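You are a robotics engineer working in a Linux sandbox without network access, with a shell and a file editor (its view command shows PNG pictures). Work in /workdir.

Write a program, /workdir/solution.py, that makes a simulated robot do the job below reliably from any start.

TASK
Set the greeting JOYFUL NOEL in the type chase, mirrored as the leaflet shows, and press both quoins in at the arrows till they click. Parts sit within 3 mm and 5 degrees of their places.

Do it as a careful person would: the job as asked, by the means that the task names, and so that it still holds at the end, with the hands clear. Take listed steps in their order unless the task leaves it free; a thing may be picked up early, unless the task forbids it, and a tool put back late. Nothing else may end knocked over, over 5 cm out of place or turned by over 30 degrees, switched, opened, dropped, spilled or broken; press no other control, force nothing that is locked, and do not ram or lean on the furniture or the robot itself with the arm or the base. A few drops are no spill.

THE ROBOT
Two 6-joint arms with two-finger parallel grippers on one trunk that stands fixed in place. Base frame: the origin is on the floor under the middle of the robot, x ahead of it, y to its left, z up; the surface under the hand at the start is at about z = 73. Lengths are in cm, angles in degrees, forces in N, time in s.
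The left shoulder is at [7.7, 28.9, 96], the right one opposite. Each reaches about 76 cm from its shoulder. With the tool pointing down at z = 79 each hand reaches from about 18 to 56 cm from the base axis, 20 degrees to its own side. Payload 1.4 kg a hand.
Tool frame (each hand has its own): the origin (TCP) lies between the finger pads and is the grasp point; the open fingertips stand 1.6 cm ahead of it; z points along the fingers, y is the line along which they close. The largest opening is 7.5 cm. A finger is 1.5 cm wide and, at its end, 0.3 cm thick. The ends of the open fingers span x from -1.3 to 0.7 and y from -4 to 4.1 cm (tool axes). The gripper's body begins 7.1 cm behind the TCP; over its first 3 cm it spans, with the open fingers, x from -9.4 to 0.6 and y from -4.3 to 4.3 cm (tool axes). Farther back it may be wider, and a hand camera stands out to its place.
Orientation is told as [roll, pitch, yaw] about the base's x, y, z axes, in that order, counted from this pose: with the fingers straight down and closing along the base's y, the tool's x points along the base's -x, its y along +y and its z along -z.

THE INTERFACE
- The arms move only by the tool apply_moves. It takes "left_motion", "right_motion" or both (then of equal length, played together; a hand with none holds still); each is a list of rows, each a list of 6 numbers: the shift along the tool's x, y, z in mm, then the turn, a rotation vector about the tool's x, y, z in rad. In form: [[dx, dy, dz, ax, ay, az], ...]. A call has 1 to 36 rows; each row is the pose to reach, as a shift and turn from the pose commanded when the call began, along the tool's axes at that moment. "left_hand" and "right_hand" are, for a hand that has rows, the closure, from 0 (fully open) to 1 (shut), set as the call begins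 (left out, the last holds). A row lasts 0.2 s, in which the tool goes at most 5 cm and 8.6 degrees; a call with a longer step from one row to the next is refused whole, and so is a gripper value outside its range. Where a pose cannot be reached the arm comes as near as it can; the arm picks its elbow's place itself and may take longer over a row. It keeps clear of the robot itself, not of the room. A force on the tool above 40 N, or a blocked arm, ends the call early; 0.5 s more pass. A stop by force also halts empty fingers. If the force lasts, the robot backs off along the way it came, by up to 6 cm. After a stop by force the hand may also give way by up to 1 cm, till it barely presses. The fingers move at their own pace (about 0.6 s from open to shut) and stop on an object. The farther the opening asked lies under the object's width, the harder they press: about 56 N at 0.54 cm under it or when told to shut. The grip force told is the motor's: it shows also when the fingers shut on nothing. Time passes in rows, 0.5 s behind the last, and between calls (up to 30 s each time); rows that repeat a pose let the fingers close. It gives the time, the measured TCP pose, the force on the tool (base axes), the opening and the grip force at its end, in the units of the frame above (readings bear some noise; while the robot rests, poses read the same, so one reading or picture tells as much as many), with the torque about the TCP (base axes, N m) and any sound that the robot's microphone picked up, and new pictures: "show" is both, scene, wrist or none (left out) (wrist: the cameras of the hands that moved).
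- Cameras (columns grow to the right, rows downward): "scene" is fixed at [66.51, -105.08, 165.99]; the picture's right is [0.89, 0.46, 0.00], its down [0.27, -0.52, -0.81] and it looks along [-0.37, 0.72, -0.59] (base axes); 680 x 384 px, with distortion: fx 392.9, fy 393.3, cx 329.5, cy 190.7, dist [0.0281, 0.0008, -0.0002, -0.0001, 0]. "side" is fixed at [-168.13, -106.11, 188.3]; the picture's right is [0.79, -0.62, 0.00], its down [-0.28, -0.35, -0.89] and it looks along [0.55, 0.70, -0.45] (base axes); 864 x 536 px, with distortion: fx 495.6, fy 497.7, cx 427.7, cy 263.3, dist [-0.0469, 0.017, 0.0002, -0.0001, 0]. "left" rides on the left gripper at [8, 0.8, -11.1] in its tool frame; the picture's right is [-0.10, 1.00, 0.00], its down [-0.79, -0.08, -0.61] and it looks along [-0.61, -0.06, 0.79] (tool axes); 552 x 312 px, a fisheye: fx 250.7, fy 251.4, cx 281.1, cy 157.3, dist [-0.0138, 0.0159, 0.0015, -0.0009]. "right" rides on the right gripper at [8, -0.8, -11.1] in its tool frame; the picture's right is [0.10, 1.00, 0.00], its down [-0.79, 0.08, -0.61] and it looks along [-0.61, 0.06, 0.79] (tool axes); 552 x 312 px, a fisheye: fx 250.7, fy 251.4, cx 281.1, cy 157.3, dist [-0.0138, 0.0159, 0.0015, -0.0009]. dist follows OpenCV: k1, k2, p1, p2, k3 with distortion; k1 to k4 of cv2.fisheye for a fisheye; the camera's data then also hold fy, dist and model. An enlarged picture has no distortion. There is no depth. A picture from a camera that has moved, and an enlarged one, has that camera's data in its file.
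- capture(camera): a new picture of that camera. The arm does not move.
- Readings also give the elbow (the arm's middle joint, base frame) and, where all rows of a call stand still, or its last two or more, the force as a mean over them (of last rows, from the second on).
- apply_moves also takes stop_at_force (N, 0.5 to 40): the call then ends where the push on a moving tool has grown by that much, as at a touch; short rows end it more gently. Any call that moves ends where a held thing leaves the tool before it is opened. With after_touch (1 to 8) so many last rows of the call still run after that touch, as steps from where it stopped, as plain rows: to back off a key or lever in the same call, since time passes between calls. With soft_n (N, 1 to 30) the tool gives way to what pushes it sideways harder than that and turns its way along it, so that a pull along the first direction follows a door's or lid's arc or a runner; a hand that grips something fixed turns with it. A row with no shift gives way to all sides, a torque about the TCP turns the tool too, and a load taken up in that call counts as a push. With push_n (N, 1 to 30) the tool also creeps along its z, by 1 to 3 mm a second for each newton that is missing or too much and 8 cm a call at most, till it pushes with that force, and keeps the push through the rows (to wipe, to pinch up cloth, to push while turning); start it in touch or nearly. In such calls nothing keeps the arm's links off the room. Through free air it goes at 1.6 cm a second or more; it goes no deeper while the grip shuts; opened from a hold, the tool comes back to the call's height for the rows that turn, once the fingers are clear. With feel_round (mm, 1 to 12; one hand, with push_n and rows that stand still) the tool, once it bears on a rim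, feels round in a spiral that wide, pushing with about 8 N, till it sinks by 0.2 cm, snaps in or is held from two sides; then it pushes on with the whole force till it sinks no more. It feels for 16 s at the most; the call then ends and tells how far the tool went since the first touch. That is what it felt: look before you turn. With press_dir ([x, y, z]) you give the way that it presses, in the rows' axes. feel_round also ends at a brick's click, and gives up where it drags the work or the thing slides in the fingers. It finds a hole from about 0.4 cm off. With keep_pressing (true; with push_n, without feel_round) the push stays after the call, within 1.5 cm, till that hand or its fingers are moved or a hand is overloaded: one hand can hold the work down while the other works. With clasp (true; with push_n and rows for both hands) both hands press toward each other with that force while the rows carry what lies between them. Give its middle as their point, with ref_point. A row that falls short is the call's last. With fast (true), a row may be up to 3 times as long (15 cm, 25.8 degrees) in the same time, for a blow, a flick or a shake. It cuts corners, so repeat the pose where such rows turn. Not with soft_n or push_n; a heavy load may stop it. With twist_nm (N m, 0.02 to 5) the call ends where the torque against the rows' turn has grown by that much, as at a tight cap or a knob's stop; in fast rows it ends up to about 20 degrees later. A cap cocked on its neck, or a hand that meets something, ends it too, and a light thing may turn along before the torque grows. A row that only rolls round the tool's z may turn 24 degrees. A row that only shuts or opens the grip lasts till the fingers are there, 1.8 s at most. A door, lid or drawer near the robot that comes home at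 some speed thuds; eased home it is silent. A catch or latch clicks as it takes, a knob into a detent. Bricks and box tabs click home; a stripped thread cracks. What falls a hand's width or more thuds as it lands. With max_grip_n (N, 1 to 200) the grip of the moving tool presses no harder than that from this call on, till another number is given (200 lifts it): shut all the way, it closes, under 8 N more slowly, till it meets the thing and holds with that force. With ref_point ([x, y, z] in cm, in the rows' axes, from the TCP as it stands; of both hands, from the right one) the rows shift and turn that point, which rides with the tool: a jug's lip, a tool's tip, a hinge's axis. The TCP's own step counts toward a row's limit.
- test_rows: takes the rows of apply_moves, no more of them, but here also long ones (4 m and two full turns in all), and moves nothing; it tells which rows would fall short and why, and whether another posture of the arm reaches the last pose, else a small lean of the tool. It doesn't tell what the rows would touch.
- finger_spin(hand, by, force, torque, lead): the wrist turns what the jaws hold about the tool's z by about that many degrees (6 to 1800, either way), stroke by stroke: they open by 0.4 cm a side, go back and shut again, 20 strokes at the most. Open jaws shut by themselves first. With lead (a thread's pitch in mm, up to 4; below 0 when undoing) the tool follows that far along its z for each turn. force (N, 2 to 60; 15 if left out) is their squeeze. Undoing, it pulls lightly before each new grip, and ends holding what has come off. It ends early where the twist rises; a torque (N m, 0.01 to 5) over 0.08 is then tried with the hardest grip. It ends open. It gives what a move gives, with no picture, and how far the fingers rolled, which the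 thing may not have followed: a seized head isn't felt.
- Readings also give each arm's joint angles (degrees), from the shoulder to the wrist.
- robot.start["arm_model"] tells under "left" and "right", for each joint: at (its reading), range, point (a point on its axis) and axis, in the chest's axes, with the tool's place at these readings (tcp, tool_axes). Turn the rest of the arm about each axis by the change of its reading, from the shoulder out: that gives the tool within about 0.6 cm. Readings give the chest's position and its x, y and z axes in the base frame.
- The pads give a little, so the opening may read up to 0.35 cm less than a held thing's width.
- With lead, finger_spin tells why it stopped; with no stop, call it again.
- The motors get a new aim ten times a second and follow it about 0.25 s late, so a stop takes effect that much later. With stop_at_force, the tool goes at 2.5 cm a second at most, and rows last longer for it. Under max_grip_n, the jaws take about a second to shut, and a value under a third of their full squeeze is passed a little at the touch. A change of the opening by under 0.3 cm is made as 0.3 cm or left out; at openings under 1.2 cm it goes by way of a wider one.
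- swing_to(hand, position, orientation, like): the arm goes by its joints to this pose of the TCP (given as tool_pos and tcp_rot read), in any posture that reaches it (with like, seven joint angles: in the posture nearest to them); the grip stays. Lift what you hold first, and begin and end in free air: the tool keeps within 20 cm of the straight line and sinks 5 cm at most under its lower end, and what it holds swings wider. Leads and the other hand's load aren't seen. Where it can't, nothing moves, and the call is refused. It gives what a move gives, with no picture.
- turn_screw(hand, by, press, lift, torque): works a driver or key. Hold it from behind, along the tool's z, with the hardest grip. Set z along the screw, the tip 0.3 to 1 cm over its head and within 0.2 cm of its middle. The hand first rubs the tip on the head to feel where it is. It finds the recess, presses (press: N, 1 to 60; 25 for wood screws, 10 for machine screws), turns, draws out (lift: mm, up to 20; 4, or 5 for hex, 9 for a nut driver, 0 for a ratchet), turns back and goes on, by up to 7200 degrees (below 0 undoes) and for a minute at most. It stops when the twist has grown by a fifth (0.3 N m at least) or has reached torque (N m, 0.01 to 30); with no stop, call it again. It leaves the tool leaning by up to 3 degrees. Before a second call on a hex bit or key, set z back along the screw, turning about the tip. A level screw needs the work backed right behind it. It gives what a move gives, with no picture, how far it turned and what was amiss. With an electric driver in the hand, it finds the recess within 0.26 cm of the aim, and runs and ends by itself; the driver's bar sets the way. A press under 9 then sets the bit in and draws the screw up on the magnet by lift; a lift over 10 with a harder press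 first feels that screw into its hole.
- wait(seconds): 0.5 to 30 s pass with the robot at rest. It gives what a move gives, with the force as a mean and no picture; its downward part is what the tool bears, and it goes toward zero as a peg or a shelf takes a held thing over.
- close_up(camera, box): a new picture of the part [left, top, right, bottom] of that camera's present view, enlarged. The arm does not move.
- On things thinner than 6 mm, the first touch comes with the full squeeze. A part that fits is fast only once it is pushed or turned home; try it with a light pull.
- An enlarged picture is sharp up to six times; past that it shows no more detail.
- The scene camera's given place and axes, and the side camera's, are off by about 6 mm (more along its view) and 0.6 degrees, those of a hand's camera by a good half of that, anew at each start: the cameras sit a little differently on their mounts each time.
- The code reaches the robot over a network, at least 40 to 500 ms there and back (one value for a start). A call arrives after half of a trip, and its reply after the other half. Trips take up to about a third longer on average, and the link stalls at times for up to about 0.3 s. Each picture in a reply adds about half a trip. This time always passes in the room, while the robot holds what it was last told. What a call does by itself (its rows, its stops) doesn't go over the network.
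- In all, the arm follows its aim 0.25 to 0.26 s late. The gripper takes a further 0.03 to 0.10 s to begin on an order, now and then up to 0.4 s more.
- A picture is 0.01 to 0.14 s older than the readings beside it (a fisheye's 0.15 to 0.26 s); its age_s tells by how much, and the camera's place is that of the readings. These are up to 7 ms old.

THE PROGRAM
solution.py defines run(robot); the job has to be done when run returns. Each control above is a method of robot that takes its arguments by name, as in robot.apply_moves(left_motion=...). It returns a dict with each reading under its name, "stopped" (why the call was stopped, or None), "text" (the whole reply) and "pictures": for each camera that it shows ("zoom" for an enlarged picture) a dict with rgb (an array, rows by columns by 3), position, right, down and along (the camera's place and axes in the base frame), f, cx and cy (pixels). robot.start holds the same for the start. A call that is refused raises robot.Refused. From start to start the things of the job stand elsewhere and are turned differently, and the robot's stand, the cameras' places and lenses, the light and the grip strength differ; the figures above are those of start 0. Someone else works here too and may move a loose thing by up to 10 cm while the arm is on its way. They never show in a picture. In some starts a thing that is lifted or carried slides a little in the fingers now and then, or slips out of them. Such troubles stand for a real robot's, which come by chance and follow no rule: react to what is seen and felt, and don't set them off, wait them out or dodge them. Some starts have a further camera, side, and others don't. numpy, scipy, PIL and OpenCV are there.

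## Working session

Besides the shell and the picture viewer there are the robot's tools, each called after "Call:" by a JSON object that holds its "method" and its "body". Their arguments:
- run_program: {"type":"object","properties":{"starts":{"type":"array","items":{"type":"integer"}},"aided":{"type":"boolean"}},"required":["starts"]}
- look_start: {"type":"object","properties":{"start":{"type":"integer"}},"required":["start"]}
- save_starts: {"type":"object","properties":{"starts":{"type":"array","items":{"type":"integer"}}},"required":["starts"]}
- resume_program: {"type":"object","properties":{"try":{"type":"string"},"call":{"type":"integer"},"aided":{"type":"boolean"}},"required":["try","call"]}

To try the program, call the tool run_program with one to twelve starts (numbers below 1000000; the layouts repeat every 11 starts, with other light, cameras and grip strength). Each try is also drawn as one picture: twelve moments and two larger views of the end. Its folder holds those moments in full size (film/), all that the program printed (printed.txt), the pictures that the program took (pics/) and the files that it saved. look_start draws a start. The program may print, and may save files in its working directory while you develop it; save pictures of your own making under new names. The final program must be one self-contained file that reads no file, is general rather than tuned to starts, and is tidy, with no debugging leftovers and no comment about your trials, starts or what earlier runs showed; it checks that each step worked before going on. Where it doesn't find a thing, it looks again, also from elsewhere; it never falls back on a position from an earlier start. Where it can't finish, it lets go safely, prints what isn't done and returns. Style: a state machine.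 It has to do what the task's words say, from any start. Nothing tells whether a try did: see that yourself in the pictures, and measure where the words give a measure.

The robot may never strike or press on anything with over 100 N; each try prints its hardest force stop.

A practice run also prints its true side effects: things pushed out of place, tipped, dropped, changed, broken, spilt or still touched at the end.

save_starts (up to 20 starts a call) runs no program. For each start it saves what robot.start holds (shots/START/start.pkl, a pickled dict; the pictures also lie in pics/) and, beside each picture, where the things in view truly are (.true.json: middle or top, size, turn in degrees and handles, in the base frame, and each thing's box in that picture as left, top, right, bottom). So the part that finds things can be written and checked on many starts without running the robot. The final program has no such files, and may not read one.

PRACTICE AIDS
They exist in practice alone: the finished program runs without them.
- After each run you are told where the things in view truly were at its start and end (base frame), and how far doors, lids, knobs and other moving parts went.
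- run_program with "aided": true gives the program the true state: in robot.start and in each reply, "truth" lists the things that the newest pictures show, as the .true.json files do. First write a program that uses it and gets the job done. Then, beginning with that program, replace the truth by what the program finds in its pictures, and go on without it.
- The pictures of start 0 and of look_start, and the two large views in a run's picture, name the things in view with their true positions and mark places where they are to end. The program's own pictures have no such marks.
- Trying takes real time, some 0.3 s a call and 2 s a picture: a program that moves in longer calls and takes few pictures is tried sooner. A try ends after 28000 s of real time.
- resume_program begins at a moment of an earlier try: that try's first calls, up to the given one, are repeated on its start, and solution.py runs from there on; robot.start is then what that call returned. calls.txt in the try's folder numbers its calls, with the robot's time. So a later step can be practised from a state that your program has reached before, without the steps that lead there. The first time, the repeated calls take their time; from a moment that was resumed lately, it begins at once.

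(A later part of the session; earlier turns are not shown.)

```bash
cd /workdir; cat src/d_arm.py src/e_bench.py
```

```text
# ---------------------------------------------------------------------------------------- arms

WIDE_BOX = [141, 0, 421, 240]
FISHEYE_SIZE = np.array([552, 312])
Sight = namedtuple("Sight", "q tcp information")


class ArmModel:
    """Where an arm truly is for its read joint angles, learnt from its camera's views of the
    chase: the place of its base, small errors in each link, its sag and its encoders' gains."""

    LINK_DOUBT = np.array([[0.2] * 3 + [4 * DEG if k == axis else 0.5 * DEG for k in (X, Y, Z)]
                           for axis in AXES])
    DOUBT = np.r_[30, 30, 1.5, 0.5 * DEG, 0.5 * DEG, 20 * DEG, LINK_DOUBT.ravel(), [2 * DEG] * 4, [0.01] * 6]

    def __init__(self, base):
        self.base, self.errors, self.sights = base, np.zeros(len(self.DOUBT)), []

    def pose(self, q, errors=None):
        errors = self.errors if errors is None else errors
        links = from_step(errors[..., :42].reshape(-1, 6)).reshape(errors.shape[:-1] + (7, 4, 4))
        slopes = np.cumsum(q[..., 1:4], -1) - (0, FOREARM_BEND, 0)
        loads = np.cumsum((np.sin(slopes) * (0.8, 0.47, 0.08))[..., ::-1], -1)[..., ::-1]
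        q = q + errors[..., 46:] * (q - (JOINT_LOW + JOINT_HIGH) / 2)
        q[..., 1:4] += errors[..., 42:45] * loads
        q[..., 4] += errors[..., 45] * 0.06 * np.sin(q[..., 4])
        T = self.base @ links[..., 0, :, :]
        for k, axis in enumerate(AXES):
            T = T @ turn(axis, q[..., k]) @ (links[..., k + 1, :, :] @ LINKS[k])
        return T

    def root(self):
        return self.base @ from_step(self.errors[:6])

    def joints(self, T, rounds=4):
        """The read joint angles at which the TCP truly has the pose(s)."""
        nominal = inv(self.root()) @ T
        for _ in range(rounds):
            q = inverse(nominal)
            nominal = forward(q) @ inv(self.pose(q)) @ T
        return inverse(nominal)

    def learn(self, q, tcp, information):
        """Takes in a TCP pose that was measured against the chase."""
        spread = 30 * np.linalg.inv(information + 1e-3 * np.eye(6)) + np.diag([0.02] * 3 + [1e-3] * 3) ** 2
        self.sights.append(Sight(q, tcp, np.linalg.inv(spread)))
        qs, tcps, weights = map(np.array, zip(*self.sights))
        nudges = np.r_[np.zeros((1, len(self.DOUBT))), 1e-5 * np.eye(len(self.DOUBT))]
        for tolerance in (1e6, 1e3, 100, 30, 30):
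            seen = self.pose(qs[:, None], self.errors + nudges) @ inv(tcps)[:, None]
            steps = to_step(seen.reshape(-1, 4, 4)).reshape(len(qs), -1, 6)
            misses, J = steps[:, 0], (steps[:, 1:] - steps[:, :1]) / 1e-5
            misfit = np.einsum("ni,nij,nj->n", misses, weights, misses)
            trust = 1 / (1 + misfit / tolerance) ** 2 if len(qs) > 3 else np.ones(len(qs))
            pulls = J @ weights * trust[:, None, None]
            self.errors = self.errors - np.linalg.solve(
                np.einsum("nai,nbi->ab", pulls, J) + stiffness_of(self.DOUBT),
                np.einsum("nai,ni->a", pulls, misses) + self.errors / self.DOUBT ** 2)


class Interrupted(Exception):
    """The robot ended a motion early."""


def camera_pose(picture):
    axes = np.array([picture[key] for key in ("right", "down", "along")]).T
    return frame(Rotation.from_matrix(axes).as_matrix(), picture["position"])


class Arm:
    """One arm with its gripper and camera. Its joints trail their aim by friction, so q is what
    they read and aim is what they were told."""

    def __init__(self, robot, name, work):
        self.robot, self.name, self.side = robot, name, 1 if name == "left" else -1
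        self.shoulder = shift(robot.start["chest position"]) @ shift(6, 30 * self.side, 0)
        self.model = ArmModel(inv(work) @ self.shoulder)
        self.clicks = 0
        self.read(robot.start)
        self.aim, self.droop, self.shunned = self.q, np.zeros(6), []
        self.lens = robot.start["pictures"][name]
        self.read_mount = inv(self.shoulder @ forward(self.q)) @ camera_pose(self.lens)
        self.mount = self.read_mount

    @property
    def tcp(self):
        return self.model.pose(self.q)

    def read(self, reply):
        turned = Rotation.from_euler("xyz", reply[self.name + "_tcp_rot"], degrees=True)
        tcp = inv(self.shoulder) @ frame(turned.as_matrix(), reply[self.name + "_tool_pos"]) @ DOWNWARD
        q = inverse(tcp)
        q[1:4] = np.array(reply[self.name + "_joint angles"])[[1, 3, 4]] * DEG
        self.q, self.opening = blend(q, 0.04 * DEG, tcp), reply[self.name + "_grip_width"]
        self.reply = reply
        self.listen(reply)

    def listen(self, reply):
        heard = [line for line in reply.get("text", "").splitlines() if line.startswith("heard")]
        self.clicks += any(sound in line for line in heard for sound in ("snap", "click"))

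    def anchor(self, rise=0.0):
        """Gives the arm an absolute aim at, or just above, where it is."""
        aim = inverse(shift(0, 0, rise) @ forward(self.q))
        tcp = self.shoulder @ forward(aim) @ inv(DOWNWARD)
        angles = Rotation.from_matrix(tcp[:3, :3]).as_euler("xyz", degrees=True)
        try:
            self.read(self.robot.swing_to(hand=self.name, position=tcp[:3, 3].tolist(),
                                          orientation=angles.tolist()))
            self.aim = aim
        except self.robot.Refused:
            self.aim = self.q

    def send(self, aims, opening=None, **options):
        """Plays the joint aims as rows, one each 0.2 s."""
        if opening is not None:
            options[self.name + "_hand"] = float(np.clip(1 - opening / MAX_OPENING, 0, 1))
        for first in range(0, len(aims), 36):
            part = np.clip(aims[first:first + 36], JOINT_LOW - 1.5 * DEG, JOINT_HIGH + 2.5 * DEG)
            rows = to_step(inv(forward(self.aim)) @ forward(part)) * (10, 10, 10, 1, 1, 1)
            self.read(self.robot.apply_moves(**{self.name + "_motion": rows.tolist()}, **options))
            self.aim = part[-1]
            if self.reply["stopped"] or "out of reach" in self.reply["text"]:
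                reason = self.reply["stopped"] or "out of reach"
                self.anchor()
                raise Interrupted(reason)

    def aims_along(self, waypoints, pace):
        """Aims that take the joints through the waypoints, leading each by its friction."""
        aims, q, aim = [], self.q, self.aim
        for goal in waypoints:
            lead = np.where(np.abs(goal - q) > 0.03 * DEG, np.sign(goal - q) * JOINT_FRICTION,
                            np.clip(aim - q - self.droop, -JOINT_FRICTION, JOINT_FRICTION))
            line = forward(np.linspace(aim, goal + lead + self.droop, 9))
            length, angle = distance(line[:-1], line[1:])
            count = int(8 * max(length.max() / pace, angle.max() / (7.5 * DEG))) + 1
            aims += list(np.linspace(aim, goal + lead + self.droop, count + 1)[1:])
            q, aim = goal, aims[-1]
        return aims

    def move(self, waypoints, pace=4.0, opening=None, pause=1):
        aims = self.aims_along(waypoints, pace)
        self.send(aims + aims[-1:] * pause, opening)

    def slide(self, *poses, opening=None, pace=1.0):
        self.move(self.line(*poses), pace, opening)

    def line(self, *poses):
        """Waypoints on straight lines from the TCP through the poses."""
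        start, points = self.tcp, []
        for goal in poses:
            step = to_step(inv(start) @ goal)
            count = int(np.linalg.norm(step[:3]) / 1.5) + 1
            points += [start @ from_step(step * k / count) for k in range(1, count + 1)]
            start = goal
        qs = self.model.joints(np.array(points))
        if joint_room(qs).min() < -3 * DEG:
            raise Interrupted("out of reach")
        return list(qs)

    def settle(self, goal, tolerance=0.25, opening=None):
        """Goes to the pose through free air, making up for the joints' droop if it falls short."""
        for _ in range(4):
            waypoints = self.line(goal)
            self.move(waypoints, 1.0, opening)
            if np.linalg.norm((self.tcp - goal)[:3, 3] * (1, 1, 0.7)) < tolerance:
                break
            self.droop = np.clip(self.droop + 0.4 * (waypoints[-1] - self.q), -1.5 * DEG, 1.5 * DEG)

    def grip(self, opening):
        self.send([self.aim] * (2 + int(abs(opening - self.opening) / 2)), opening)

    def pushing(self, q, force):
        """The aim at which the TCP, held at q, pushes with that force (work frame, N)."""
        wrench = np.r_[np.asarray(force, float) @ self.model.pose(q)[:3, :3] / 100, 0, 0, 0]
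        torque = wrench @ tool_jacobian(q)
        return q + torque / JOINT_SPRING + np.clip(torque / JOINT_SPRING, -JOINT_FRICTION, JOINT_FRICTION)

    def box_around(self, point, half):
        """The part of the camera's view, that many pixels to each side of a point in the TCP's frame."""
        seen = carry(inv(self.mount), point)
        angle = np.arctan2(np.hypot(*seen[:2]), seen[Z])
        middle = unit(seen[:2]) * angle * self.lens["f"] + (self.lens["cx"], self.lens["cy"])
        middle = np.clip(middle, half, FISHEYE_SIZE - half)
        return [int(v) for v in np.r_[middle - half, middle + half]]

    def picture(self, box):
        """An enlarged picture that was taken with the arm at rest."""
        for _ in range(3):
            reply, before = self.robot.close_up(camera=self.name, box=box), self.q
            picture = reply["pictures"]["zoom"]
            self.listen(reply)
            self.q = blend(before, 0.1 * DEG, inv(self.shoulder) @ camera_pose(picture) @ inv(self.read_mount))
            if distance(forward(before), forward(self.q))[0] < 0.08:
                break
        return picture

    def look(self, box=WIDE_BOX):
        picture = self.picture(box)
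        return View(picture, self.tcp @ self.mount, moved(inv(self.mount), hand_bodies(self.opening)))

    def learn(self, view, chase):
        """Improves the arm's model by a fit of the chase in the newest view, and the view by it."""
        self.model.learn(self.q, inv(chase.pose) @ view.eye @ inv(self.mount), chase.information)
        view.eye = self.tcp @ self.mount

# ----------------------------------------------------------------------------------- the bench

BARS = [Body(solid, np.eye(4)) for solid in CHASE.solids]
FIXTURES = BARS + [Body(solid, np.eye(4)) for solid in [TABLE, SLAB, CHASE_BED] + CLEATS]
FIXTURES.append(Body(LEAFLET, LEAFLET_POSE))
ROBOT_BASE = cuboid((-25, BODY_FRONT - 2), (-75, 75), (-18, -9))


class Part:
    def __init__(self, shape, pose, certainty):
        self.shape, self.pose, self.certainty = shape, pose, certainty
        self.slot, self.inspected, self.failures = None, False, 0

    def gap(self, point):
        return gaps(np.array([point]), [Body(self.shape.hull, self.pose)])[0]


class Bench:
    """The parts that have been seen and are not in a hand."""

    def __init__(self):
        self.parts = []

    def loose(self, shape=None):
        return [part for part in self.parts if part.slot is None and shape in (None, part.shape)]

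    def in_slot(self, slot):
        return next((part for part in self.parts if part.slot is slot), None)

    def missing(self):
        return Counter(slot.shape for slot in FORME) - Counter(part.shape for part in self.parts)

    def remove(self, part):
        self.parts = [other for other in self.parts if other is not part]

    def bodies(self, without=None):
        return [Body(part.shape.hull, part.pose) for part in self.parts if part is not without]

    def obstacles(self, arm, without=None):
        return FIXTURES + [Body(ROBOT_BASE, arm.model.root())] + self.bodies(without)

    def update(self, view):
        """Follows the loose parts that should show in the view, and enters new ones."""
        known, fits = [part for part in self.parts if part.slot], []
        for part in self.loose():
            others = self.bodies(part) + BARS
            if exposure(view, part.shape, part.pose, others) > 0.85 and scale_at(view, part.pose) > 10:
                fit = track(view, part.shape, part.pose, others)
                if fit.score > GOOD_FIT:
                    fits.append(fit)
                elif fit.score < 0.15:
                    part.certainty *= 0.3
                if fit.score > 0.8 and (part.shape.printed or part.inspected):
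                    known.append(part)
        self.parts = [part for part in self.parts if part.slot or part.certainty > 0.12]
        for fit in fits + find_parts(view, lambda point: all(part.gap(point) > 0.8 for part in known)):
            self.note(view, fit)

    def note(self, view, fit):
        """Enters a fit unless a surer one has shown a part in its place."""
        new = Part(fit.shape, fit.pose, credit(fit) * fit.in_view * min(scale_at(view, fit.pose) / 25, 1.5) ** 0.5)
        rivals = [old for old in self.parts if min(old.gap(new.pose[:3, 3]), new.gap(old.pose[:3, 3])) < 0.4]
        if all(old.slot is None and old.certainty < new.certainty for old in rivals):
            same = [old for old in rivals if old.shape is new.shape]
            if same:
                same[0].pose, same[0].certainty, new = new.pose, new.certainty, same[0]
            self.parts = [old for old in self.parts if old not in rivals] + [new]


def gaps(points, bodies):
    """The distance from each point to the nearest body's box, below zero inside it."""
    least = np.full(points.shape[:-1], 20.0)
    if not least.size:
        return least
    flat = points.reshape(-1, 3)
    low, high = flat.min(0) - 6, flat.max(0) + 6
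    for solid, pose in bodies:
        corners = carry(pose, solid.corners)
        if (corners.max(0) > low).all() and (corners.min(0) < high).all():
            beyond = np.abs((flat - carry(pose, solid.middle)) @ pose[:3, :3]) - solid.half
            gap = np.linalg.norm(np.maximum(beyond, 0), axis=1) + np.minimum(beyond.max(1), 0)
            least = np.minimum(least, gap.reshape(least.shape))
    return least


def hand_points(opening):
    """Points on the hand, in the TCP's frame, and the room that each needs round it."""
    points = list(HAND_BULK)
    for z in (1.6, 1.0, 0.3, -0.5, -1.5, -3.1, -4.6):
        front, thick = (np.interp(-z, -FINGER[:, 0], FINGER[:, k]) for k in (1, 2))
        room = 0.1 + 0.05 * (TIP[Z] - z)
        for x in np.linspace(FINGER_BACK, front, 3 if z > 0 else 5):
            points += [((x, side * (opening / 2 + y), z), room) for side in (1, -1) for y in (0, thick)]
    return tuple(map(np.array, zip(*points)))


def shape_points(shape):
    return grid(*[np.linspace(-h, h, 2 + int(h)) for h in shape.half])


def clearance(tcps, opening, bodies, load=None):
    """The room left round the hand, and round the points that it carries, at each TCP pose."""
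    points, room = hand_points(opening)
    if load is not None:
        points, room = np.r_[points, load], np.r_[room, np.zeros(len(load))]
    return (gaps(carry(tcps, points), bodies) - room).min(-1)


def raised(arm, q, height):
    """The joint angles with the hand that much higher, and nearer where its reach needs that."""
    tcp = forward(q)
    inward = -unit(tcp[:3, 3] * (1, 1, 0))
    qs = inverse(shift(UP * height + np.arange(0, 13, 2)[:, None] * inward) @ tcp)
    return np.clip(qs[np.argmax(joint_room(qs) > 0)], JOINT_LOW, JOINT_HIGH)


def route(arm, goal, bodies, opening, load=None):
    """Waypoints from where the arm is to the goal's joint angles that keep clear of the bodies."""
    def room(waypoints):
        qs = np.concatenate([np.linspace(a, b, 2 + int(np.abs(b - a).max() / (2.5 * DEG)))
                             for a, b in zip([arm.q] + waypoints, waypoints)])
        return clearance(arm.model.pose(qs), opening, bodies, load).min()

    need = min(1.2, clearance(arm.model.pose(np.array([arm.q, goal])), opening, bodies, load).min() - 0.1)
    routes = [[goal]]
    for height in (2, 5, 9, 14):
        ends = [raised(arm, q, height) for q in (arm.q, goal)]
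        middle = (ends[0] + ends[1]) / 2
        routes += [[raised(arm, (arm.q + goal) / 2, height), goal], ends + [goal],
                   [ends[0], raised(arm, middle, height), ends[1], goal]]
    return next((r for r in routes if room(r) > need), None) or max(routes, key=room)


def viewpoints(arm, target, bodies):
    """Joint angles from which the camera faces the target, each with its line of sight."""
    yaw, pitch, reach = grid(np.arange(0, 360, 15) * DEG, np.arange(-35, 56, 10) * DEG,
                             (18, 21, 24, 28, 32)).T
    attitude, ray = tool_attitude(yaw, pitch), np.array([-np.sin(15 * DEG), 0, np.cos(15 * DEG)])
    sights = carry(attitude, ray) * reach[:, None]
    tcps = shift(target - sights - carry(attitude, arm.mount[:3, 3])) @ attitude
    qs = arm.model.joints(tcps)
    good = (joint_room(qs) > 0) & (unit(sights)[:, Z] < -0.4)
    good[good] = clearance(tcps[good], MAX_OPENING, bodies) > 1.5
    good &= carry(tcps, TIP)[:, Z] > 5
    return qs[good], sights[good]


def viewpoint(arm, target, bodies, bearings=None, slant=25 * DEG, reach=27):
    """The cost and joint angles of the viewpoint nearest to a view of one of these bearings, that
    slant and that reach."""
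    qs, sights = viewpoints(arm, target, bodies)
    if not len(qs):
        return np.inf, None
    if bearings is None:
        off = np.arccos(-unit(sights)[:, Z]) - slant
    else:
        wanted = carry(turn(Z, bearings) @ turn(Y, -slant), -UP)
        off = np.arccos(np.clip(unit(sights) @ wanted.T, -1, 1)).min(1)
    costs = (off / (15 * DEG)) ** 2 + ((np.linalg.norm(sights, axis=1) - reach) / 5) ** 2
    costs += 0.4 * np.abs(qs - arm.q).max(1)
    return costs.min(), qs[costs.argmin()]
```

```bash
cd /workdir; cat src/a_geom.py src/b_shapes.py src/f_plan.py
```

```text
"""Sets JOYFUL NOEL, mirrored, in the type chase and locks both rows with the quoins.

Lengths are in cm and angles in radians. Poses are 4x4 matrices. Unless said otherwise they are
in the work frame: origin at the middle of the chase on the slab, x from the near row to the far
row, y away from the arrows, z up. A part's frame lies at the middle of its body, with x across
it, y towards the top of its letter and z towards its printing face.
"""
import contextlib
import itertools
from collections import Counter, namedtuple

import cv2
import numpy as np
from scipy.spatial import ConvexHull
from scipy.spatial.transform import Rotation

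# ------------------------------------------------------------------------------------ geometry

DEG = np.pi / 180
X, Y, Z = 0, 1, 2
UP = np.array([0.0, 0.0, 1.0])


def shift(*offset):
    """The pose(s) of a pure translation, given as three numbers or as an array of vectors."""
    offset = np.asarray(offset if len(offset) == 3 else offset[0], float)
    T = np.tile(np.eye(4), offset.shape[:-1] + (1, 1))
    T[..., :3, 3] = offset
    return T


def turn(axis, angle):
    """The pose(s) of a pure rotation about a coordinate axis."""
    angle = np.asarray(angle, float)
    T = np.tile(np.eye(4), angle.shape + (1, 1))
    i, j = (axis + 1) % 3, (axis + 2) % 3
    T[..., i, i] = T[..., j, j] = np.cos(angle)
    T[..., j, i] = np.sin(angle)
    T[..., i, j] = -np.sin(angle)
    return T


def frame(R, p=(0, 0, 0)):
    T = np.tile(np.eye(4), np.shape(R)[:-2] + (1, 1))
    T[..., :3, :3] = R
    T[..., :3, 3] = p
    return T


def inv(T):
    R = np.swapaxes(T[..., :3, :3], -1, -2)
    return frame(R, -(R @ T[..., :3, 3:])[..., 0])


def carry(T, points):
    """Points of a frame, or of many frames, in the frame's parent."""
    points = np.asarray(points, float)
    if points.ndim == 1:
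        return T[..., :3, :3] @ points + T[..., :3, 3]
    return points @ np.swapaxes(T[..., :3, :3], -1, -2) + T[..., None, :3, 3]


def from_step(step):
    """The pose(s) of a step: a translation and a rotation vector."""
    step = np.asarray(step, float)
    return frame(Rotation.from_rotvec(step[..., 3:]).as_matrix(), step[..., :3])


def to_step(T):
    return np.concatenate([T[..., :3, 3], Rotation.from_matrix(T[..., :3, :3]).as_rotvec()], -1)


def adjoint(T):
    """Takes a small step in a frame to the same step in the frame's parent."""
    R, A = T[:3, :3], np.zeros((6, 6))
    A[:3, :3] = A[3:, 3:] = R
    A[:3, 3:] = np.cross(T[:3, 3], R.T).T
    return A


def distance(A, B):
    """How far two poses are apart: a length and an angle."""
    step = to_step(inv(A) @ B)
    return np.linalg.norm(step[..., :3], axis=-1), np.linalg.norm(step[..., 3:], axis=-1)


def unit(v):
    return v / (np.linalg.norm(v, axis=-1, keepdims=True) + 1e-12)


def grid(*axes):
    return np.array(list(itertools.product(*axes)), float)


def stiffness_of(sigmas):
    return np.diag(1 / np.asarray(sigmas, float) ** 2)


# ---------------------------------------------------------------------------------- kinematics

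UPPER_ARM, FOREARM, FOREARM_BEND, WRIST = 26.4, np.hypot(24.5, 6.0), np.arctan2(6.0, 24.5), 7.38
SHOULDER, FLANGE_TO_TCP = 2.0, np.array([4.4, 0.0, 16.65])
AXES = (Z, Y, Y, Y, X, Z)
LINKS = shift([(SHOULDER, 0, 0), (0, 0, UPPER_ARM), (-6.0, 0, 24.5), (0, 0, WRIST), (0, 0, 0),
               FLANGE_TO_TCP])
JOINT_LOW = np.array([-100, -40, 31, -75, -78, -108]) * DEG
JOINT_HIGH = np.array([100, 105, 150, 78, 78, 108]) * DEG
JOINT_SPRING = np.array([80, 80, 80, 10, 10, 10.0])                    # N m / rad
JOINT_FRICTION = np.array([0.11, 0.4, 0.12, 0.13, 0.12, 0.09]) * DEG   # lag behind the command
DOWNWARD = turn(Y, np.pi)
BODY_FRONT = 11.0
HAND_CORNERS = [(x, y * side, z) for x, y, z in ((10.4, 2.2, -12.1), (-8.7, 6, -4.6), (0.7, 6, -4.6))
                for side in (1, -1)]


def forward(q):
    """The TCP's pose(s) in the frame of the arm's first joint."""
    T = np.eye(4)
    for k, axis in enumerate(AXES):
        T = T @ turn(axis, q[..., k]) @ LINKS[k]
    return T


def inverse(T):
    """Joint angles for TCP pose(s); a pose beyond reach gets a fully stretched elbow."""
    R = T[..., :3, :3]
    wrist = T[..., :3, 3] - R @ FLANGE_TO_TCP
    swing = np.arctan2(wrist[..., 1], wrist[..., 0])
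    c, s, z = np.cos(swing), np.sin(swing), R[..., 2]
    lean = -np.arcsin(np.clip(z[..., 1] * c - z[..., 0] * s, -1, 1))
    pitch = np.arctan2(z[..., 0] * c + z[..., 1] * s, z[..., 2]) % (2 * np.pi)
    out = np.hypot(wrist[..., 0], wrist[..., 1]) - SHOULDER - WRIST * np.sin(pitch)
    rise = wrist[..., 2] - WRIST * np.cos(pitch)
    cosine = (out ** 2 + rise ** 2 - UPPER_ARM ** 2 - FOREARM ** 2) / (2 * UPPER_ARM * FOREARM)
    bend = np.arccos(np.clip(cosine, -1, 1))
    shoulder = np.arctan2(out, rise) - np.arctan2(FOREARM * np.sin(bend),
                                                  UPPER_ARM + FOREARM * np.cos(bend))
    elbow = bend + FOREARM_BEND
    lean_axis = np.stack([np.cos(pitch) * c, np.cos(pitch) * s, -np.sin(pitch)], -1)
    roll = np.arctan2(-(lean_axis * R[..., 1]).sum(-1), (lean_axis * R[..., 0]).sum(-1))
    return np.stack([swing, shoulder, elbow, pitch - shoulder - elbow, lean, roll], -1)


def joint_room(q):
    """How far the arm is from its nearest limit, below zero out of reach. The robot's body is a
    limit too; a centimetre from it counts as four degrees."""
    ahead = carry(forward(q), HAND_CORNERS)[..., X].min(-1) - BODY_FRONT
    return np.minimum(np.minimum(q - JOINT_LOW, JOINT_HIGH - q).min(-1), 4 * DEG * ahead)


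def tool_jacobian(q):
    """The TCP's step in its own frame for each joint's motion."""
    return np.array([to_step(inv(forward(q)) @ forward(q + 1e-4 * e)) / 1e-4 for e in np.eye(6)]).T


def blend(q, doubt, tcp):
    """The joint angles that best fit both these rough ones and a reading of the TCP's pose."""
    J = tool_jacobian(q)
    weighted = J.T @ stiffness_of([0.01] * 3 + [0.05 * DEG] * 3)
    return q + np.linalg.solve(weighted @ J + np.eye(6) / doubt ** 2, weighted @ to_step(inv(forward(q)) @ tcp))


def tool_attitude(yaw, pitch):
    """Fingers down, pitched so that they point away from the camera's side, then yawed."""
    return turn(Z, yaw) @ turn(Y, -np.asarray(pitch)) @ DOWNWARD


# -------------------------------------------------------------------------------------- shapes


class Solid:
    """A convex body. Each edge holds its two ends and the normals of its two faces."""

    def __init__(self, corners):
        self.corners = np.array(corners, float)
        hull = ConvexHull(self.corners)
        planes = hull.equations
        distinct = np.unique(planes.round(4) + 0.0, axis=0, return_index=True)[1]
        self.normals, self.offsets = planes[distinct, :3], -planes[distinct, 3]
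        self.edges = np.array([
            [*self.corners[np.delete(hull.simplices[f], k)], planes[f, :3], planes[g, :3]]
            for f, around in enumerate(hull.neighbors) for k, g in enumerate(around)
            if g > f and planes[f, :3] @ planes[g, :3] < 0.9999])
        low, high = self.corners.min(0), self.corners.max(0)
        self.middle, self.half = (low + high) / 2, (high - low) / 2

    def hides(self, eye, points, grow):
        """Which of the points the body, grown on all sides, hides from the eye."""
        slope = (points - eye) @ self.normals.T
        reach = (self.offsets + grow - self.normals @ eye) / np.where(slope == 0, 1e-12, slope)
        enter = np.where(slope < 0, reach, 0).max(1, initial=0)
        return enter < np.where(slope >= 0, reach, 1).min(1, initial=1)


def cuboid(xs, ys, zs):
    return Solid(grid(xs, ys, zs))


def prism(section, ys):
    """A section in x and z, drawn out along y."""
    return Solid([(x, y, z) for x, z in section for y in ys])


def tapered(*corners):
    """A body with a rectangular section at the height of each of these corners."""
    return Solid([corner * sides for corner in corners for sides in grid((1, -1), (1, -1), (1,))])


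def outline_edges(outline, height):
    """Edges of a flat figure that lies to the left of its outline."""
    a = np.c_[outline, np.full(len(outline), height)]
    b = np.roll(a, -1, axis=0)
    return np.stack([a, b, np.tile(UP, (len(a), 1)), 1e-3 * unit(np.cross(b - a, UP)) - UP], 1)


def arc(y, radius, start, end):
    return [(radius * np.cos(a), y + radius * np.sin(a)) for a in np.linspace(start, end, 7) * DEG]


def letter_outlines():
    """The raised figures as they stand on the blocks, that is mirrored."""
    w, h, stroke = 0.98, 1.51, 0.53
    i, k, c = w - stroke, h - stroke, h - w
    stem_top = [(w, h), (-w, h), (-w, k), (i, k)]
    foot = [(i, -k), (-w, -k), (-w, -h), (w, -h)]
    half_n = [(w, -h), (w, h), (i, h), (-i, -0.3), (-i, h)]
    bowl, inner_bowl = arc(-c, w, 180, 360), arc(-c, i, 360, 180)

    def crossbar(y):
        return [(i, y + stroke / 2), (-0.66, y + stroke / 2), (-0.66, y - stroke / 2),
                (i, y - stroke / 2)]

    return {
        "L": [[(w, h), (i, h)] + foot],
        "E": [stem_top + crossbar(0.0) + foot],
        "F": [stem_top + crossbar(0.095) + [(i, -h), (w, -h)]],
        "U": [bowl + [(w, h), (i, h)] + inner_bowl + [(-i, h), (-w, h)]],
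        "J": [bowl + [(w, -0.27), (i, -0.27)] + inner_bowl + [(-i, h), (-w, h)]],
        "O": [bowl + arc(c, w, 0, 180), inner_bowl + arc(c, i, 180, 0)],
        "Y": [[(w, h), (0.43, h), (0, 0.61), (-0.43, h), (-w, h), (-0.265, -0.05), (-0.265, -h),
               (0.265, -h), (0.265, -0.05)]],
        "N": [half_n + [(-x, -y) for x, y in half_n]],
        "star": [[(r * np.cos(a), r * np.sin(a))
                  for r, a in zip([1.15, 0.53] * 5, np.arange(90, 450, 36) * DEG)]],
    }


def ornament_outline():
    """The rule's figure: a line through five diamonds."""
    line, diamond, side = 0.1, 0.45, []
    for y in np.arange(-2, 3) * 3.0:
        side += [(line, y - diamond + line), (diamond, y), (line, y + diamond - line)]
    side = [(line, -8.0)] + side + [(line, 8.0)]
    return [side + [(-x, -y) for x, y in side]]


class Shape:
    """A kind of thing: its solids, its edges (inked ones marked) and its printed figure."""

    def __init__(self, name, solids, edges=None, outlines=(), two_way=False):
        self.name, self.solids, self.two_way = name, solids, two_way
        self.half = solids[0].half
        self.corners = solids[0].corners
        self.edges = solids[0].edges if edges is None else edges
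        self.inked = np.zeros(len(self.edges), bool)
        self.printed = bool(outlines)
        if outlines:
            self.add_figure(outlines)
        self.hull = Solid(grid(*np.c_[-self.half, self.half + UP * RELIEF * self.printed]))

    def add_figure(self, outlines):
        top = self.half[2] + RELIEF
        figure = np.concatenate([outline_edges(o, top) for o in outlines])
        self.edges = np.concatenate([self.edges, figure])
        self.inked = np.r_[self.inked, np.ones(len(figure), bool)]
        spots = grid(*[np.linspace(-h, h, 2 * int(h / 0.2) + 1) for h in self.half[:2]])
        depth = np.array([[cv2.pointPolygonTest(np.float32(o), tuple(p), True) for p in spots]
                          for o in outlines])
        depth = np.minimum(depth[0], -depth[1]) if len(outlines) > 1 else depth[0]
        spots = np.c_[spots, np.full(len(spots), top)]
        self.ink_spots, self.bare_spots = spots[depth > 0.07], spots[depth < -0.1]
        self.ink_middle = spots[depth > 0].mean(0)
        self.ink_area = sum(cv2.contourArea(np.float32(o), oriented=True) for o in outlines)


RELIEF = 0.3
BLOCK = tapered((1.2, 1.8, -1.0), (1.3, 1.9, -0.87), (1.3, 1.9, 1.0))
LETTERS = {name: Shape(name, [BLOCK], outlines=outlines, two_way=name in "ON")
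           for name, outlines in letter_outlines().items()}
RULE = Shape("rule", [cuboid((-0.6, 0.6), (-8.6, 8.6), (-1, 1))], outlines=ornament_outline(),
             two_way=True)
QUOIN = Shape("quoin", [tapered((0.4, 1.72, -1.25), (0.8, 1.9, -0.45), (0.8, 1.9, 1.16), (0.72, 1.82, 1.25))],
              two_way=True)

CHASE_HALF, CHASE_TOP, CHASE_FLOOR = np.array([7.07, 10.3]), 1.6, 0.55
ROW_X, ROW_END = 3.66, 8.69
ARROWS = [[(x, -8.95), (x - 0.72, -10.05), (x + 0.72, -10.05)] for x in (ROW_X, -ROW_X)]


def chase_shape():
    def bar(a, b, length):
        low, high, bevel = min(a, b), max(a, b), 0.12
        section = [(x, z) for x in (low, high) for z in (CHASE_FLOOR, CHASE_TOP - bevel)]
        return prism(section + [(low + bevel, CHASE_TOP), (high - bevel, CHASE_TOP)],
                     (-length, length))

    bars = []
    for side in (1, -1):
        end = bar(side * ROW_END, side * CHASE_HALF[Y], CHASE_HALF[X])
        bars += [Solid(end.corners[:, [Y, X, Z]]), bar(side * 5.61, side * CHASE_HALF[X], ROW_END),
                 bar(side * 0.64, side * 1.71, ROW_END)]
    edges = np.concatenate([b.edges for b in bars])
    edges = edges[(np.linalg.norm(edges[:, 0] - edges[:, 1], axis=1) > 5) & (edges[:, 0, Z] > 1)]
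    arrows = [outline_edges(a, CHASE_TOP + 0.03) for a in ARROWS]
    return Shape("chase", bars, np.concatenate([edges] + arrows))


CHASE = chase_shape()
CHASE_BLOCK = Shape("chase", [cuboid(*np.outer(CHASE_HALF, (-1, 1)), (0.1, CHASE_TOP - 0.05))])
CHASE_BED = cuboid(*np.outer(CHASE_HALF, (-1, 1)), (0, CHASE_FLOOR))
CLEATS = [cuboid((-8.1, -7.1), (-2.6, 2.6), (0, 0.9)), cuboid((7.1, 8.1), (-2.6, 2.6), (0, 0.9)),
          cuboid((-2.6, 2.6), (-11.3, -10.3), (0, 0.9)), cuboid((-2.6, 2.6), (10.3, 11.3), (0, 0.9))]
TABLE_TOP = -0.9
SLAB = cuboid((-14.7, 41), (-32, 32), (TABLE_TOP, 0))
TABLE = cuboid((-42, 30), (-70, 70), (-10, TABLE_TOP))
LEAFLET = cuboid((0, 12), (-21, 21), (-6, 32))
LEAFLET_POSE = shift(15.2, 0, 0) @ turn(Y, 25 * DEG)

Slot = namedtuple("Slot", "shape pose row place")


def forme():
    """The places of the parts, in the order in which the leaflet sets them."""
    def row(x, names):
        slots, y = [], ROW_END
        for place, shape in enumerate([LETTERS[n] for n in names] + [QUOIN]):
            middle = y - shape.half[X] if shape is not QUOIN else -ROW_END + shape.half[X] + 0.08
            pose = shift(x, middle, CHASE_FLOOR + shape.half[Z]) @ turn(Z, -90 * DEG)
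            slots.append(Slot(shape, pose, "far" if x > 0 else "near", place))
            y -= 2 * shape.half[X]
        return slots

    rule = Slot(RULE, shift(0, 0, CHASE_FLOOR + RULE.half[Z]), "middle", 0)
    return row(ROW_X, "LUFYOJ") + [rule] + row(-ROW_X, ["star", *"LEON", "star"])


FORME = forme()

# The hand, in the TCP's frame. A finger's profile: z, the x of its slanted side, its thickness.
MAX_OPENING = 7.5
FINGER_BACK = 0.65
FINGER = np.array([(1.6, -0.55, 0.25), (-1.0, -3.1, 0.62), (-3.1, -5.1, 1.5), (-4.6, -8.7, 2.2),
                   (-7.1, -9.4, 2.2)])
TIP = np.array([0.05, 0.0, 1.6])
PALM = cuboid((-9.4, 0.8), (-4.5, 4.5), (-10, -6))
FINGER_SOLIDS = {side: [Solid([(x, side * y, z) for z, front, thick in FINGER[k:k + 2]
                               for x in (FINGER_BACK, front) for y in (0, thick)])
< truncated lines 358-366 >
...er that sets it
RELEASE = 0.5            # how much wider than a part the fingers open in the chase
PITCH_STEP = 5 * DEG
RESTS = np.array([UPRIGHT, *ON_SIDES])
SPOTS = grid((-21.5, -26), np.arange(-28, 29, 8), (TABLE_TOP,))
Pick = namedtuple("Pick", "cost arm part grip hold opening")
Drop = namedtuple("Drop", "cost pose into_slot")


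def penalty(room, ample, weight):
    """A cost that grows as the room falls under what is ample, and forbids where there is none."""
    return np.where(room < 0, np.inf, weight * np.maximum(1 - room / ample, 0))


def reach_cost(arm, tcps, slack=0.0):
    qs = arm.model.joints(np.stack([tcps, shift(0, 0, HOVER) @ tcps]), rounds=2)
    shunned = sum(np.abs(qs[0] - q).max(-1) < 12 * DEG for q in arm.shunned)
    return penalty(joint_room(qs).min(0) + slack, 12 * DEG, 0.3) + 0.6 * shunned


def cheapest(costs, extra, batch=100):
    """The least cost and its index, where the extra cost is worked out only as far as needed."""
    order, best = np.argsort(costs, axis=None), (np.inf, None)
    for first in range(0, min(np.isfinite(costs).sum(), 60 * batch), batch):
        index = np.unravel_index(order[first:first + batch], costs.shape)
        if costs[index][0] >= best[0]:
            break
        total = costs[index] + extra(index)
        if total.min() < best[0]:
            best = total.min(), tuple(i[total.argmin()] for i in index)
    return best


def grip_width(shape, grip):
    return 2 * shape.hull.half[np.abs(grip[..., :3, Y]).argmax(-1)]


def tilt_costs(shape):
    """The steps of pitch by which a part may be let go askew, to fall flat, and their costs."""
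    return {k: 0.25 * abs(k) for k in ((-1, 0, 1) if shape is QUOIN else (0,) if shape is RULE else range(-2, 3))}


class Grips:
    """The ways to hold a shape, indexed by closing direction, pitch and place of the fingertips,
    and the poses in which it can be set down on the table, indexed by face, spot and direction."""

    def __init__(self, shape, arms):
        closings = turn(Z, np.array((90, 270) if shape is RULE else (0, 90, 180, 270)) * DEG)
        closings = np.r_[closings, shift(shape.hull.middle) @ turn(X, np.array((90, -90)) * DEG)]
        attitudes = closings[:, None] @ tool_attitude(0, np.arange(-np.pi, np.pi, PITCH_STEP))
        along, aside, depth = grid((0, -2.5, 2.5, -5, 5) if shape is RULE else (0,),
                                   (0,) if shape is RULE else (0.2, 0.7, -0.3),
                                   (0.6, 0.3, 0.0, -0.3, -0.6)).T
        self.poses = (shift(np.outer(along, (0, 1, 0))) @ attitudes[:, :, None]
                      @ shift(np.c_[aside, 0 * depth, depth] - TIP))
        self.widths = grip_width(shape, attitudes[:, 0])
        self.costs = np.array([self.hold_cost(shape, p, w) for p, w in zip(self.poses, self.widths)])
        rests = shift(-np.outer(lowest_point(shape, RESTS), UP)) @ RESTS
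        self.rests = (shift(SPOTS)[:, None] @ turn(Z, np.arange(0, 360, 15) * DEG) @ rests[:, None, None])
        self.rests = self.rests.reshape(len(rests), -1, 4, 4)
        self.ground = np.array([[self.ground_cost(rest @ p, w) for p, w in zip(self.poses, self.widths)]
                                for rest in rests])
        self.reach = np.array([self.reach_table(arm, attitudes @ shift(-TIP)) for arm in arms])

    @staticmethod
    def hold_cost(shape, poses, width):
        """Small pads, long levers and a finger on the printing face make a hold dear."""
        cell, on_face = 0.15, shape.printed and abs(poses[0, 0, Z, Y]) > 0.5
        solid = shape.hull if on_face else shape.solids[0]
        pad = grid(np.arange(FINGER_BACK - cell / 2, -3, -cell), (0,), np.arange(TIP[Z] - cell / 2, -1, -cell))
        pad = pad[pad[:, X] > np.interp(-pad[:, Z], -FINGER[:, 0], FINGER[:, 1])]
        pads = [carry(poses, pad + (0, side * (width / 2 - 0.02), 0)) for side in (1, -1)]
        touching = np.all([(p @ solid.normals.T < solid.offsets).all(-1) for p in pads], 0)
        middle = (np.mean(pads, 0) * touching[..., None]).sum(-2) / np.maximum(touching.sum(-1), 1)[..., None]
        bulk = gaps(carry(poses, np.array([p for p, _ in HAND_BULK])), [Body(shape.hull, np.eye(4))])
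        return (penalty(touching.sum(-1) * cell ** 2 - 0.7, 1.6, 0.8) + penalty(bulk.min(-1) - 0.7, 1, 0)
                + 0.1 * np.linalg.norm(middle, axis=-1) + 1.0 * on_face)

    @staticmethod
    def ground_cost(tcps, width):
        points, room = hand_points(width + 1.5)
        return penalty((carry(tcps, points)[..., Z] - room).min(-1) - 0.05, 0.4, 0.4)

    def reach_table(self, arm, attitudes):
        table = np.full(self.rests.shape[:2] + attitudes.shape[:2], np.inf)
        corners = np.array([(9.1, 0, -10.3), (-9.4, -4.5, -7.1), (-9.4, 4.5, -7.1), (-4.4, 0, -22)])
        for face, rests in enumerate(self.rests):
            usable = np.isfinite(self.ground[face]).any(-1)
            tcps = rests[:, None] @ attitudes[usable]
            room = gaps(carry(tcps, corners), [Body(SLAB, np.eye(4))])
            table[face][:, usable] = reach_cost(arm, tcps) + penalty(room.min(-1) - 1, 2, 0.2)
        return table


class Planner:
    """Finds the cheapest chain of picks, with stops on the table between, that ends in a slot.
    A pick costs 1; tight joints, little room and weak holds cost extra."""

    def __init__(self, arms, bench):
        self.arms, self.bench, self.tables = arms, bench, {}
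        self.slot = self.grips = self.rest_values = self.hold_values = None

    def slot_poses(self):
        """The poses in which the part may be let go in the chase, and their costs."""
        shape, pose = self.slot.shape, self.slot.pose
        gap = FINGER_GAP if shape.name in LETTERS else 0.0
        heights = np.array((0.5, 0.75, 1.0, 1.2) if shape is QUOIN else (0.0, 0.25, 0.5))
        spins = turn(Z, np.array((0, np.pi) if shape.two_way else (0,)))
        poses = shift(np.outer(heights, UP) - (0, gap, 0))[:, None] @ pose @ spins
        return poses.reshape(-1, 4, 4), np.repeat(0.5 * (heights - heights[0]), len(spins))

    def slot_costs(self, arm, grips, slack=0.0):
        """For each grip the cost of setting the part in the chase in each of the slot's poses."""
        poses, costs = self.slot_poses()
        tcps = poses @ grips[:, None]
        steep = np.arccos(-tcps[..., Z, Z].clip(-1, 1))
        costs = costs + reach_cost(arm, tcps, 15 * DEG * slack) + np.maximum(steep - 30 * DEG, 0)
        widths = np.broadcast_to(grip_width(self.slot.shape, grips)[:, None], costs.shape)
        for width in np.unique(widths):
            some = np.isfinite(costs) & (widths == width)
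            room = clearance(tcps[some], width + RELEASE, self.bench.obstacles(arm))
            costs[some] += penalty(room + slack, 0.15 + slack, 0.2)
        return costs

    def aim(self, slot, part=None):
        """Works out what is still to pay from each hold, and from each pose on the table."""
        self.slot, solid = slot, slot.shape.solids[0]
        if solid not in self.tables:
            self.tables[solid] = Grips(slot.shape, self.arms)
        grips = self.grips = self.tables[solid]
        direct = np.full((len(self.arms),) + grips.costs.shape, np.inf)
        for costs, arm in zip(direct, self.arms):
            some = np.isfinite(grips.costs) & (grips.poses[..., Z, Z] < -0.4)
            costs[some] = self.slot_costs(arm, grips.poses[some]).min(-1)
        spine = np.outer(np.linspace(-1, 1, 5), (0, slot.shape.half[Y], 0))
        others = [Body(SLAB, shift(3, 0, 0))] + self.bench.bodies(part)
        crowded = penalty(gaps(carry(grips.rests, spine), others).min(-1) - 5.5, 5, 0.4)
        self.hold_values = direct
        for _ in range(3):
            picks = (grips.ground + grips.costs + self.hold_values[:, None]).min(-1)
            self.rest_values = 1 + crowded + (grips.reach + picks[:, :, None]).min((0, 3, 4))
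            drops = (grips.reach + self.rest_values[..., None, None]).min(2)
            drops = (drops[..., None] + grips.ground).min(1)
            self.hold_values = np.min([direct] + [np.roll(drops, k, 2) + cost
                                                  for k, cost in tilt_costs(slot.shape).items()], 0)

    def best_pick(self, part):
        """The best pick of a part. The fingers may meet it askew, and turn it square as they shut."""
        grips, best = self.grips, Pick(np.inf, None, part, None, None, None)
        rolls, yaws = grid((0, -10, 10, -20, 20), (0, -12, 12, -24, 24)).T * DEG
        pose = levelled(part.shape, part.pose)
        for arm, values in zip(self.arms, self.hold_values):
            some = np.isfinite(values + grips.costs) & ((pose @ grips.poses)[..., Z, Z] < -0.1)
            if not some.any():
                continue
            holds = grips.poses[some]
            tcps = (pose @ holds)[:, None]
            pivots = shift(carry(tcps, TIP))
            level = np.cross(tcps[..., :3, Y], UP)
            skews = Rotation.from_rotvec((unit(level) * rolls[:, None] + UP * yaws[:, None]).reshape(-1, 3))
            tcps = pivots @ frame(skews.as_matrix()).reshape(-1, len(rolls), 4, 4) @ inv(pivots) @ tcps
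            costs = 1 + (values + grips.costs)[some][:, None] + 6 * np.abs(rolls) + 3 * np.abs(yaws)
            costs += reach_cost(arm, tcps)
            widths = grip_width(part.shape, holds)

            def room_costs(index):
                return self.opening_costs(arm, part, pose, tcps[index], widths[index[0]])

            cost, index = cheapest(costs, lambda index: room_costs(index)[0].min(0))
            if cost < best.cost:
                room, openings = room_costs(tuple(np.array(index)[:, None]))
                best = Pick(cost, arm, part, inv(pose) @ tcps[index], holds[index[0]],
                            openings[room.argmin(), 0])
        return best

    def still_good(self, pick, tcp):
        """Whether a pick can be made at this TCP pose, now that its part has been seen closely."""
        room = clearance(tcp, pick.opening, self.bench.obstacles(pick.arm, pick.part))
        return room > -0.25 and joint_room(pick.arm.model.joints(tcp)) > -2 * DEG

    def opening_costs(self, arm, part, pose, tcps, widths):
        """For a few openings, the cost of the room round the fingers as they come down."""
        openings = np.minimum(widths + np.array([1.2, 2.2, 3.4])[:, None], MAX_OPENING)
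        costs = np.zeros(openings.shape)
        way = shift(approach(tcps) * np.array([0, 1.5])[:, None, None]) @ tcps
        for opening in np.unique(openings):
            some, which = np.nonzero(openings == opening)
            around = clearance(way[:, which], opening, self.bench.obstacles(arm, part)).min(0)
            astride = clearance(way[:, which], opening, [Body(part.shape.hull, pose)]).min(0)
            costs[some, which] = penalty(around, 0.45, 0.5) + penalty(astride - 0.2, 0.65, 0.3)
        return costs, openings

    def best_drop(self, arm, hold, into_slot=True):
        """Where to put the part that the arm holds with this TCP pose in the part's frame: in
        its slot, else on a face that suits the next pick, else anyhow."""
        shape, costs = self.slot.shape, self.slot_costs(arm, hold[None], slack=0.15)[0]
        if into_slot and np.isfinite(costs.min()):
            return Drop(costs.min(), self.slot_poses()[0][costs.argmin()], True)
        steps, extra = zip(*tilt_costs(shape).items())
        tilts = frame(Rotation.from_rotvec(np.outer(steps, hold[:3, Y]) * PITCH_STEP).as_matrix())
        drop = self.table_drop(arm, hold, self.grips.rests[:, :, None] @ tilts,
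                               np.minimum(self.rest_values, 12)[..., None] + extra)
        if drop.pose is None:
            attitudes = tool_attitude(*grid(np.arange(0, 360, 30), np.arange(-30, 51, 5)).T * DEG) @ inv(hold)
            poses = shift(SPOTS)[:, None] @ frame(attitudes[:, :3, :3])
            drop = self.table_drop(arm, hold, poses, 5 * lean_of(poses) - poses[..., Z, Z], 1.5)
        return drop

    def table_drop(self, arm, hold, poses, costs, most_fall=0.0):
        shape = self.slot.shape
        poses = shift((TABLE_TOP - lowest_point(shape, poses))[..., None] * UP) @ poses
        fall = np.clip(TABLE_TOP + 0.8 - carry(poses @ hold, TIP)[..., Z], 0, most_fall)
        poses = shift(fall[..., None] * UP) @ poses
        opening, bodies = grip_width(shape, hold) + 1.5, self.bench.obstacles(arm)

        def room_costs(index):
            around = gaps(carry(poses[index], shape_points(shape)), self.bench.bodies()).min(-1)
            hand = clearance(poses[index] @ hold, opening, bodies)
            return penalty(hand + 0.25, 0.65, 0.6) + penalty(around - 1, 1, 0.2)

        cost, index = cheapest(costs + fall + reach_cost(arm, poses @ hold, 2 * DEG), room_costs)
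        return Drop(cost, None if index is None else poses[index], False)

    def best_poke(self, part, point, yaws, force):
        """The arm and TCP pose with which shut fingertips best stand at the point, beside or on
        a part, and push with that force."""
        yaw, pitch = grid(yaws, np.arange(-30, 51, 5) * DEG).T
        attitudes = tool_attitude(yaw, pitch)
        corners = carry(attitudes, [(FINGER_BACK, 0, TIP[Z]), (FINGER[0, 1], 0, TIP[Z])])
        lowest = corners.mean(1) + np.clip(pitch / (20 * DEG), -1, 1)[:, None] * (corners[:, 0] - corners[:, 1]) / 2
        lowest[:, Z] = corners[..., Z].min(1)
        tcps, choices = shift(point - lowest) @ attitudes, []
        for arm in self.arms:
            costs = reach_cost(arm, tcps) + penalty(clearance(tcps, 0, self.bench.obstacles(arm, part)) + 0.2, 0.3, 0.5)
            for k in np.flatnonzero(np.isfinite(costs)):
                q = arm.model.joints(tcps[k])
                aim = arm.pushing(q, force)
                cost = costs[k] + 2 * np.abs(aim - q).max() + 0.15 * np.abs(q - arm.q).max() + 0.5 * abs(pitch[k])
                choices.append((cost + penalty(joint_room(aim), DEG, 0), arm, tcps[k]))
        return min(choices, key=lambda choice: choice[0], default=(np.inf, None, None))


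def above(tcp, height=HOVER):
    return shift(approach(tcp) * height) @ tcp


def approach(tcps):
    """The way, square to the closing direction and as upright as may be, by which a hand leaves."""
    closing = tcps[..., :3, Y]
    return unit(UP - closing * closing[..., Z:])


def levelled(shape, pose, ground=True, limit=5 * DEG):
    """A measured pose, made level if it nearly is, and then set on the ground."""
    if lean_of(pose) < limit * (0.4 if shape is RULE else 1):
        axis = pose[:3, np.abs(pose[Z, :3]).argmax()]
        normal = np.cross(axis * np.sign(axis[Z]), UP)
        pose = frame(Rotation.from_rotvec(unit(normal) * lean_of(pose)).as_matrix() @ pose[:3, :3], pose[:3, 3])
    points = carry(pose, shape_points(shape))
    sunk = (ground_height(points) - points[:, Z]).max()
    return shift(0, 0, sunk if ground and abs(sunk) < 0.6 and lean_of(pose) < DEG else 0) @ pose
```

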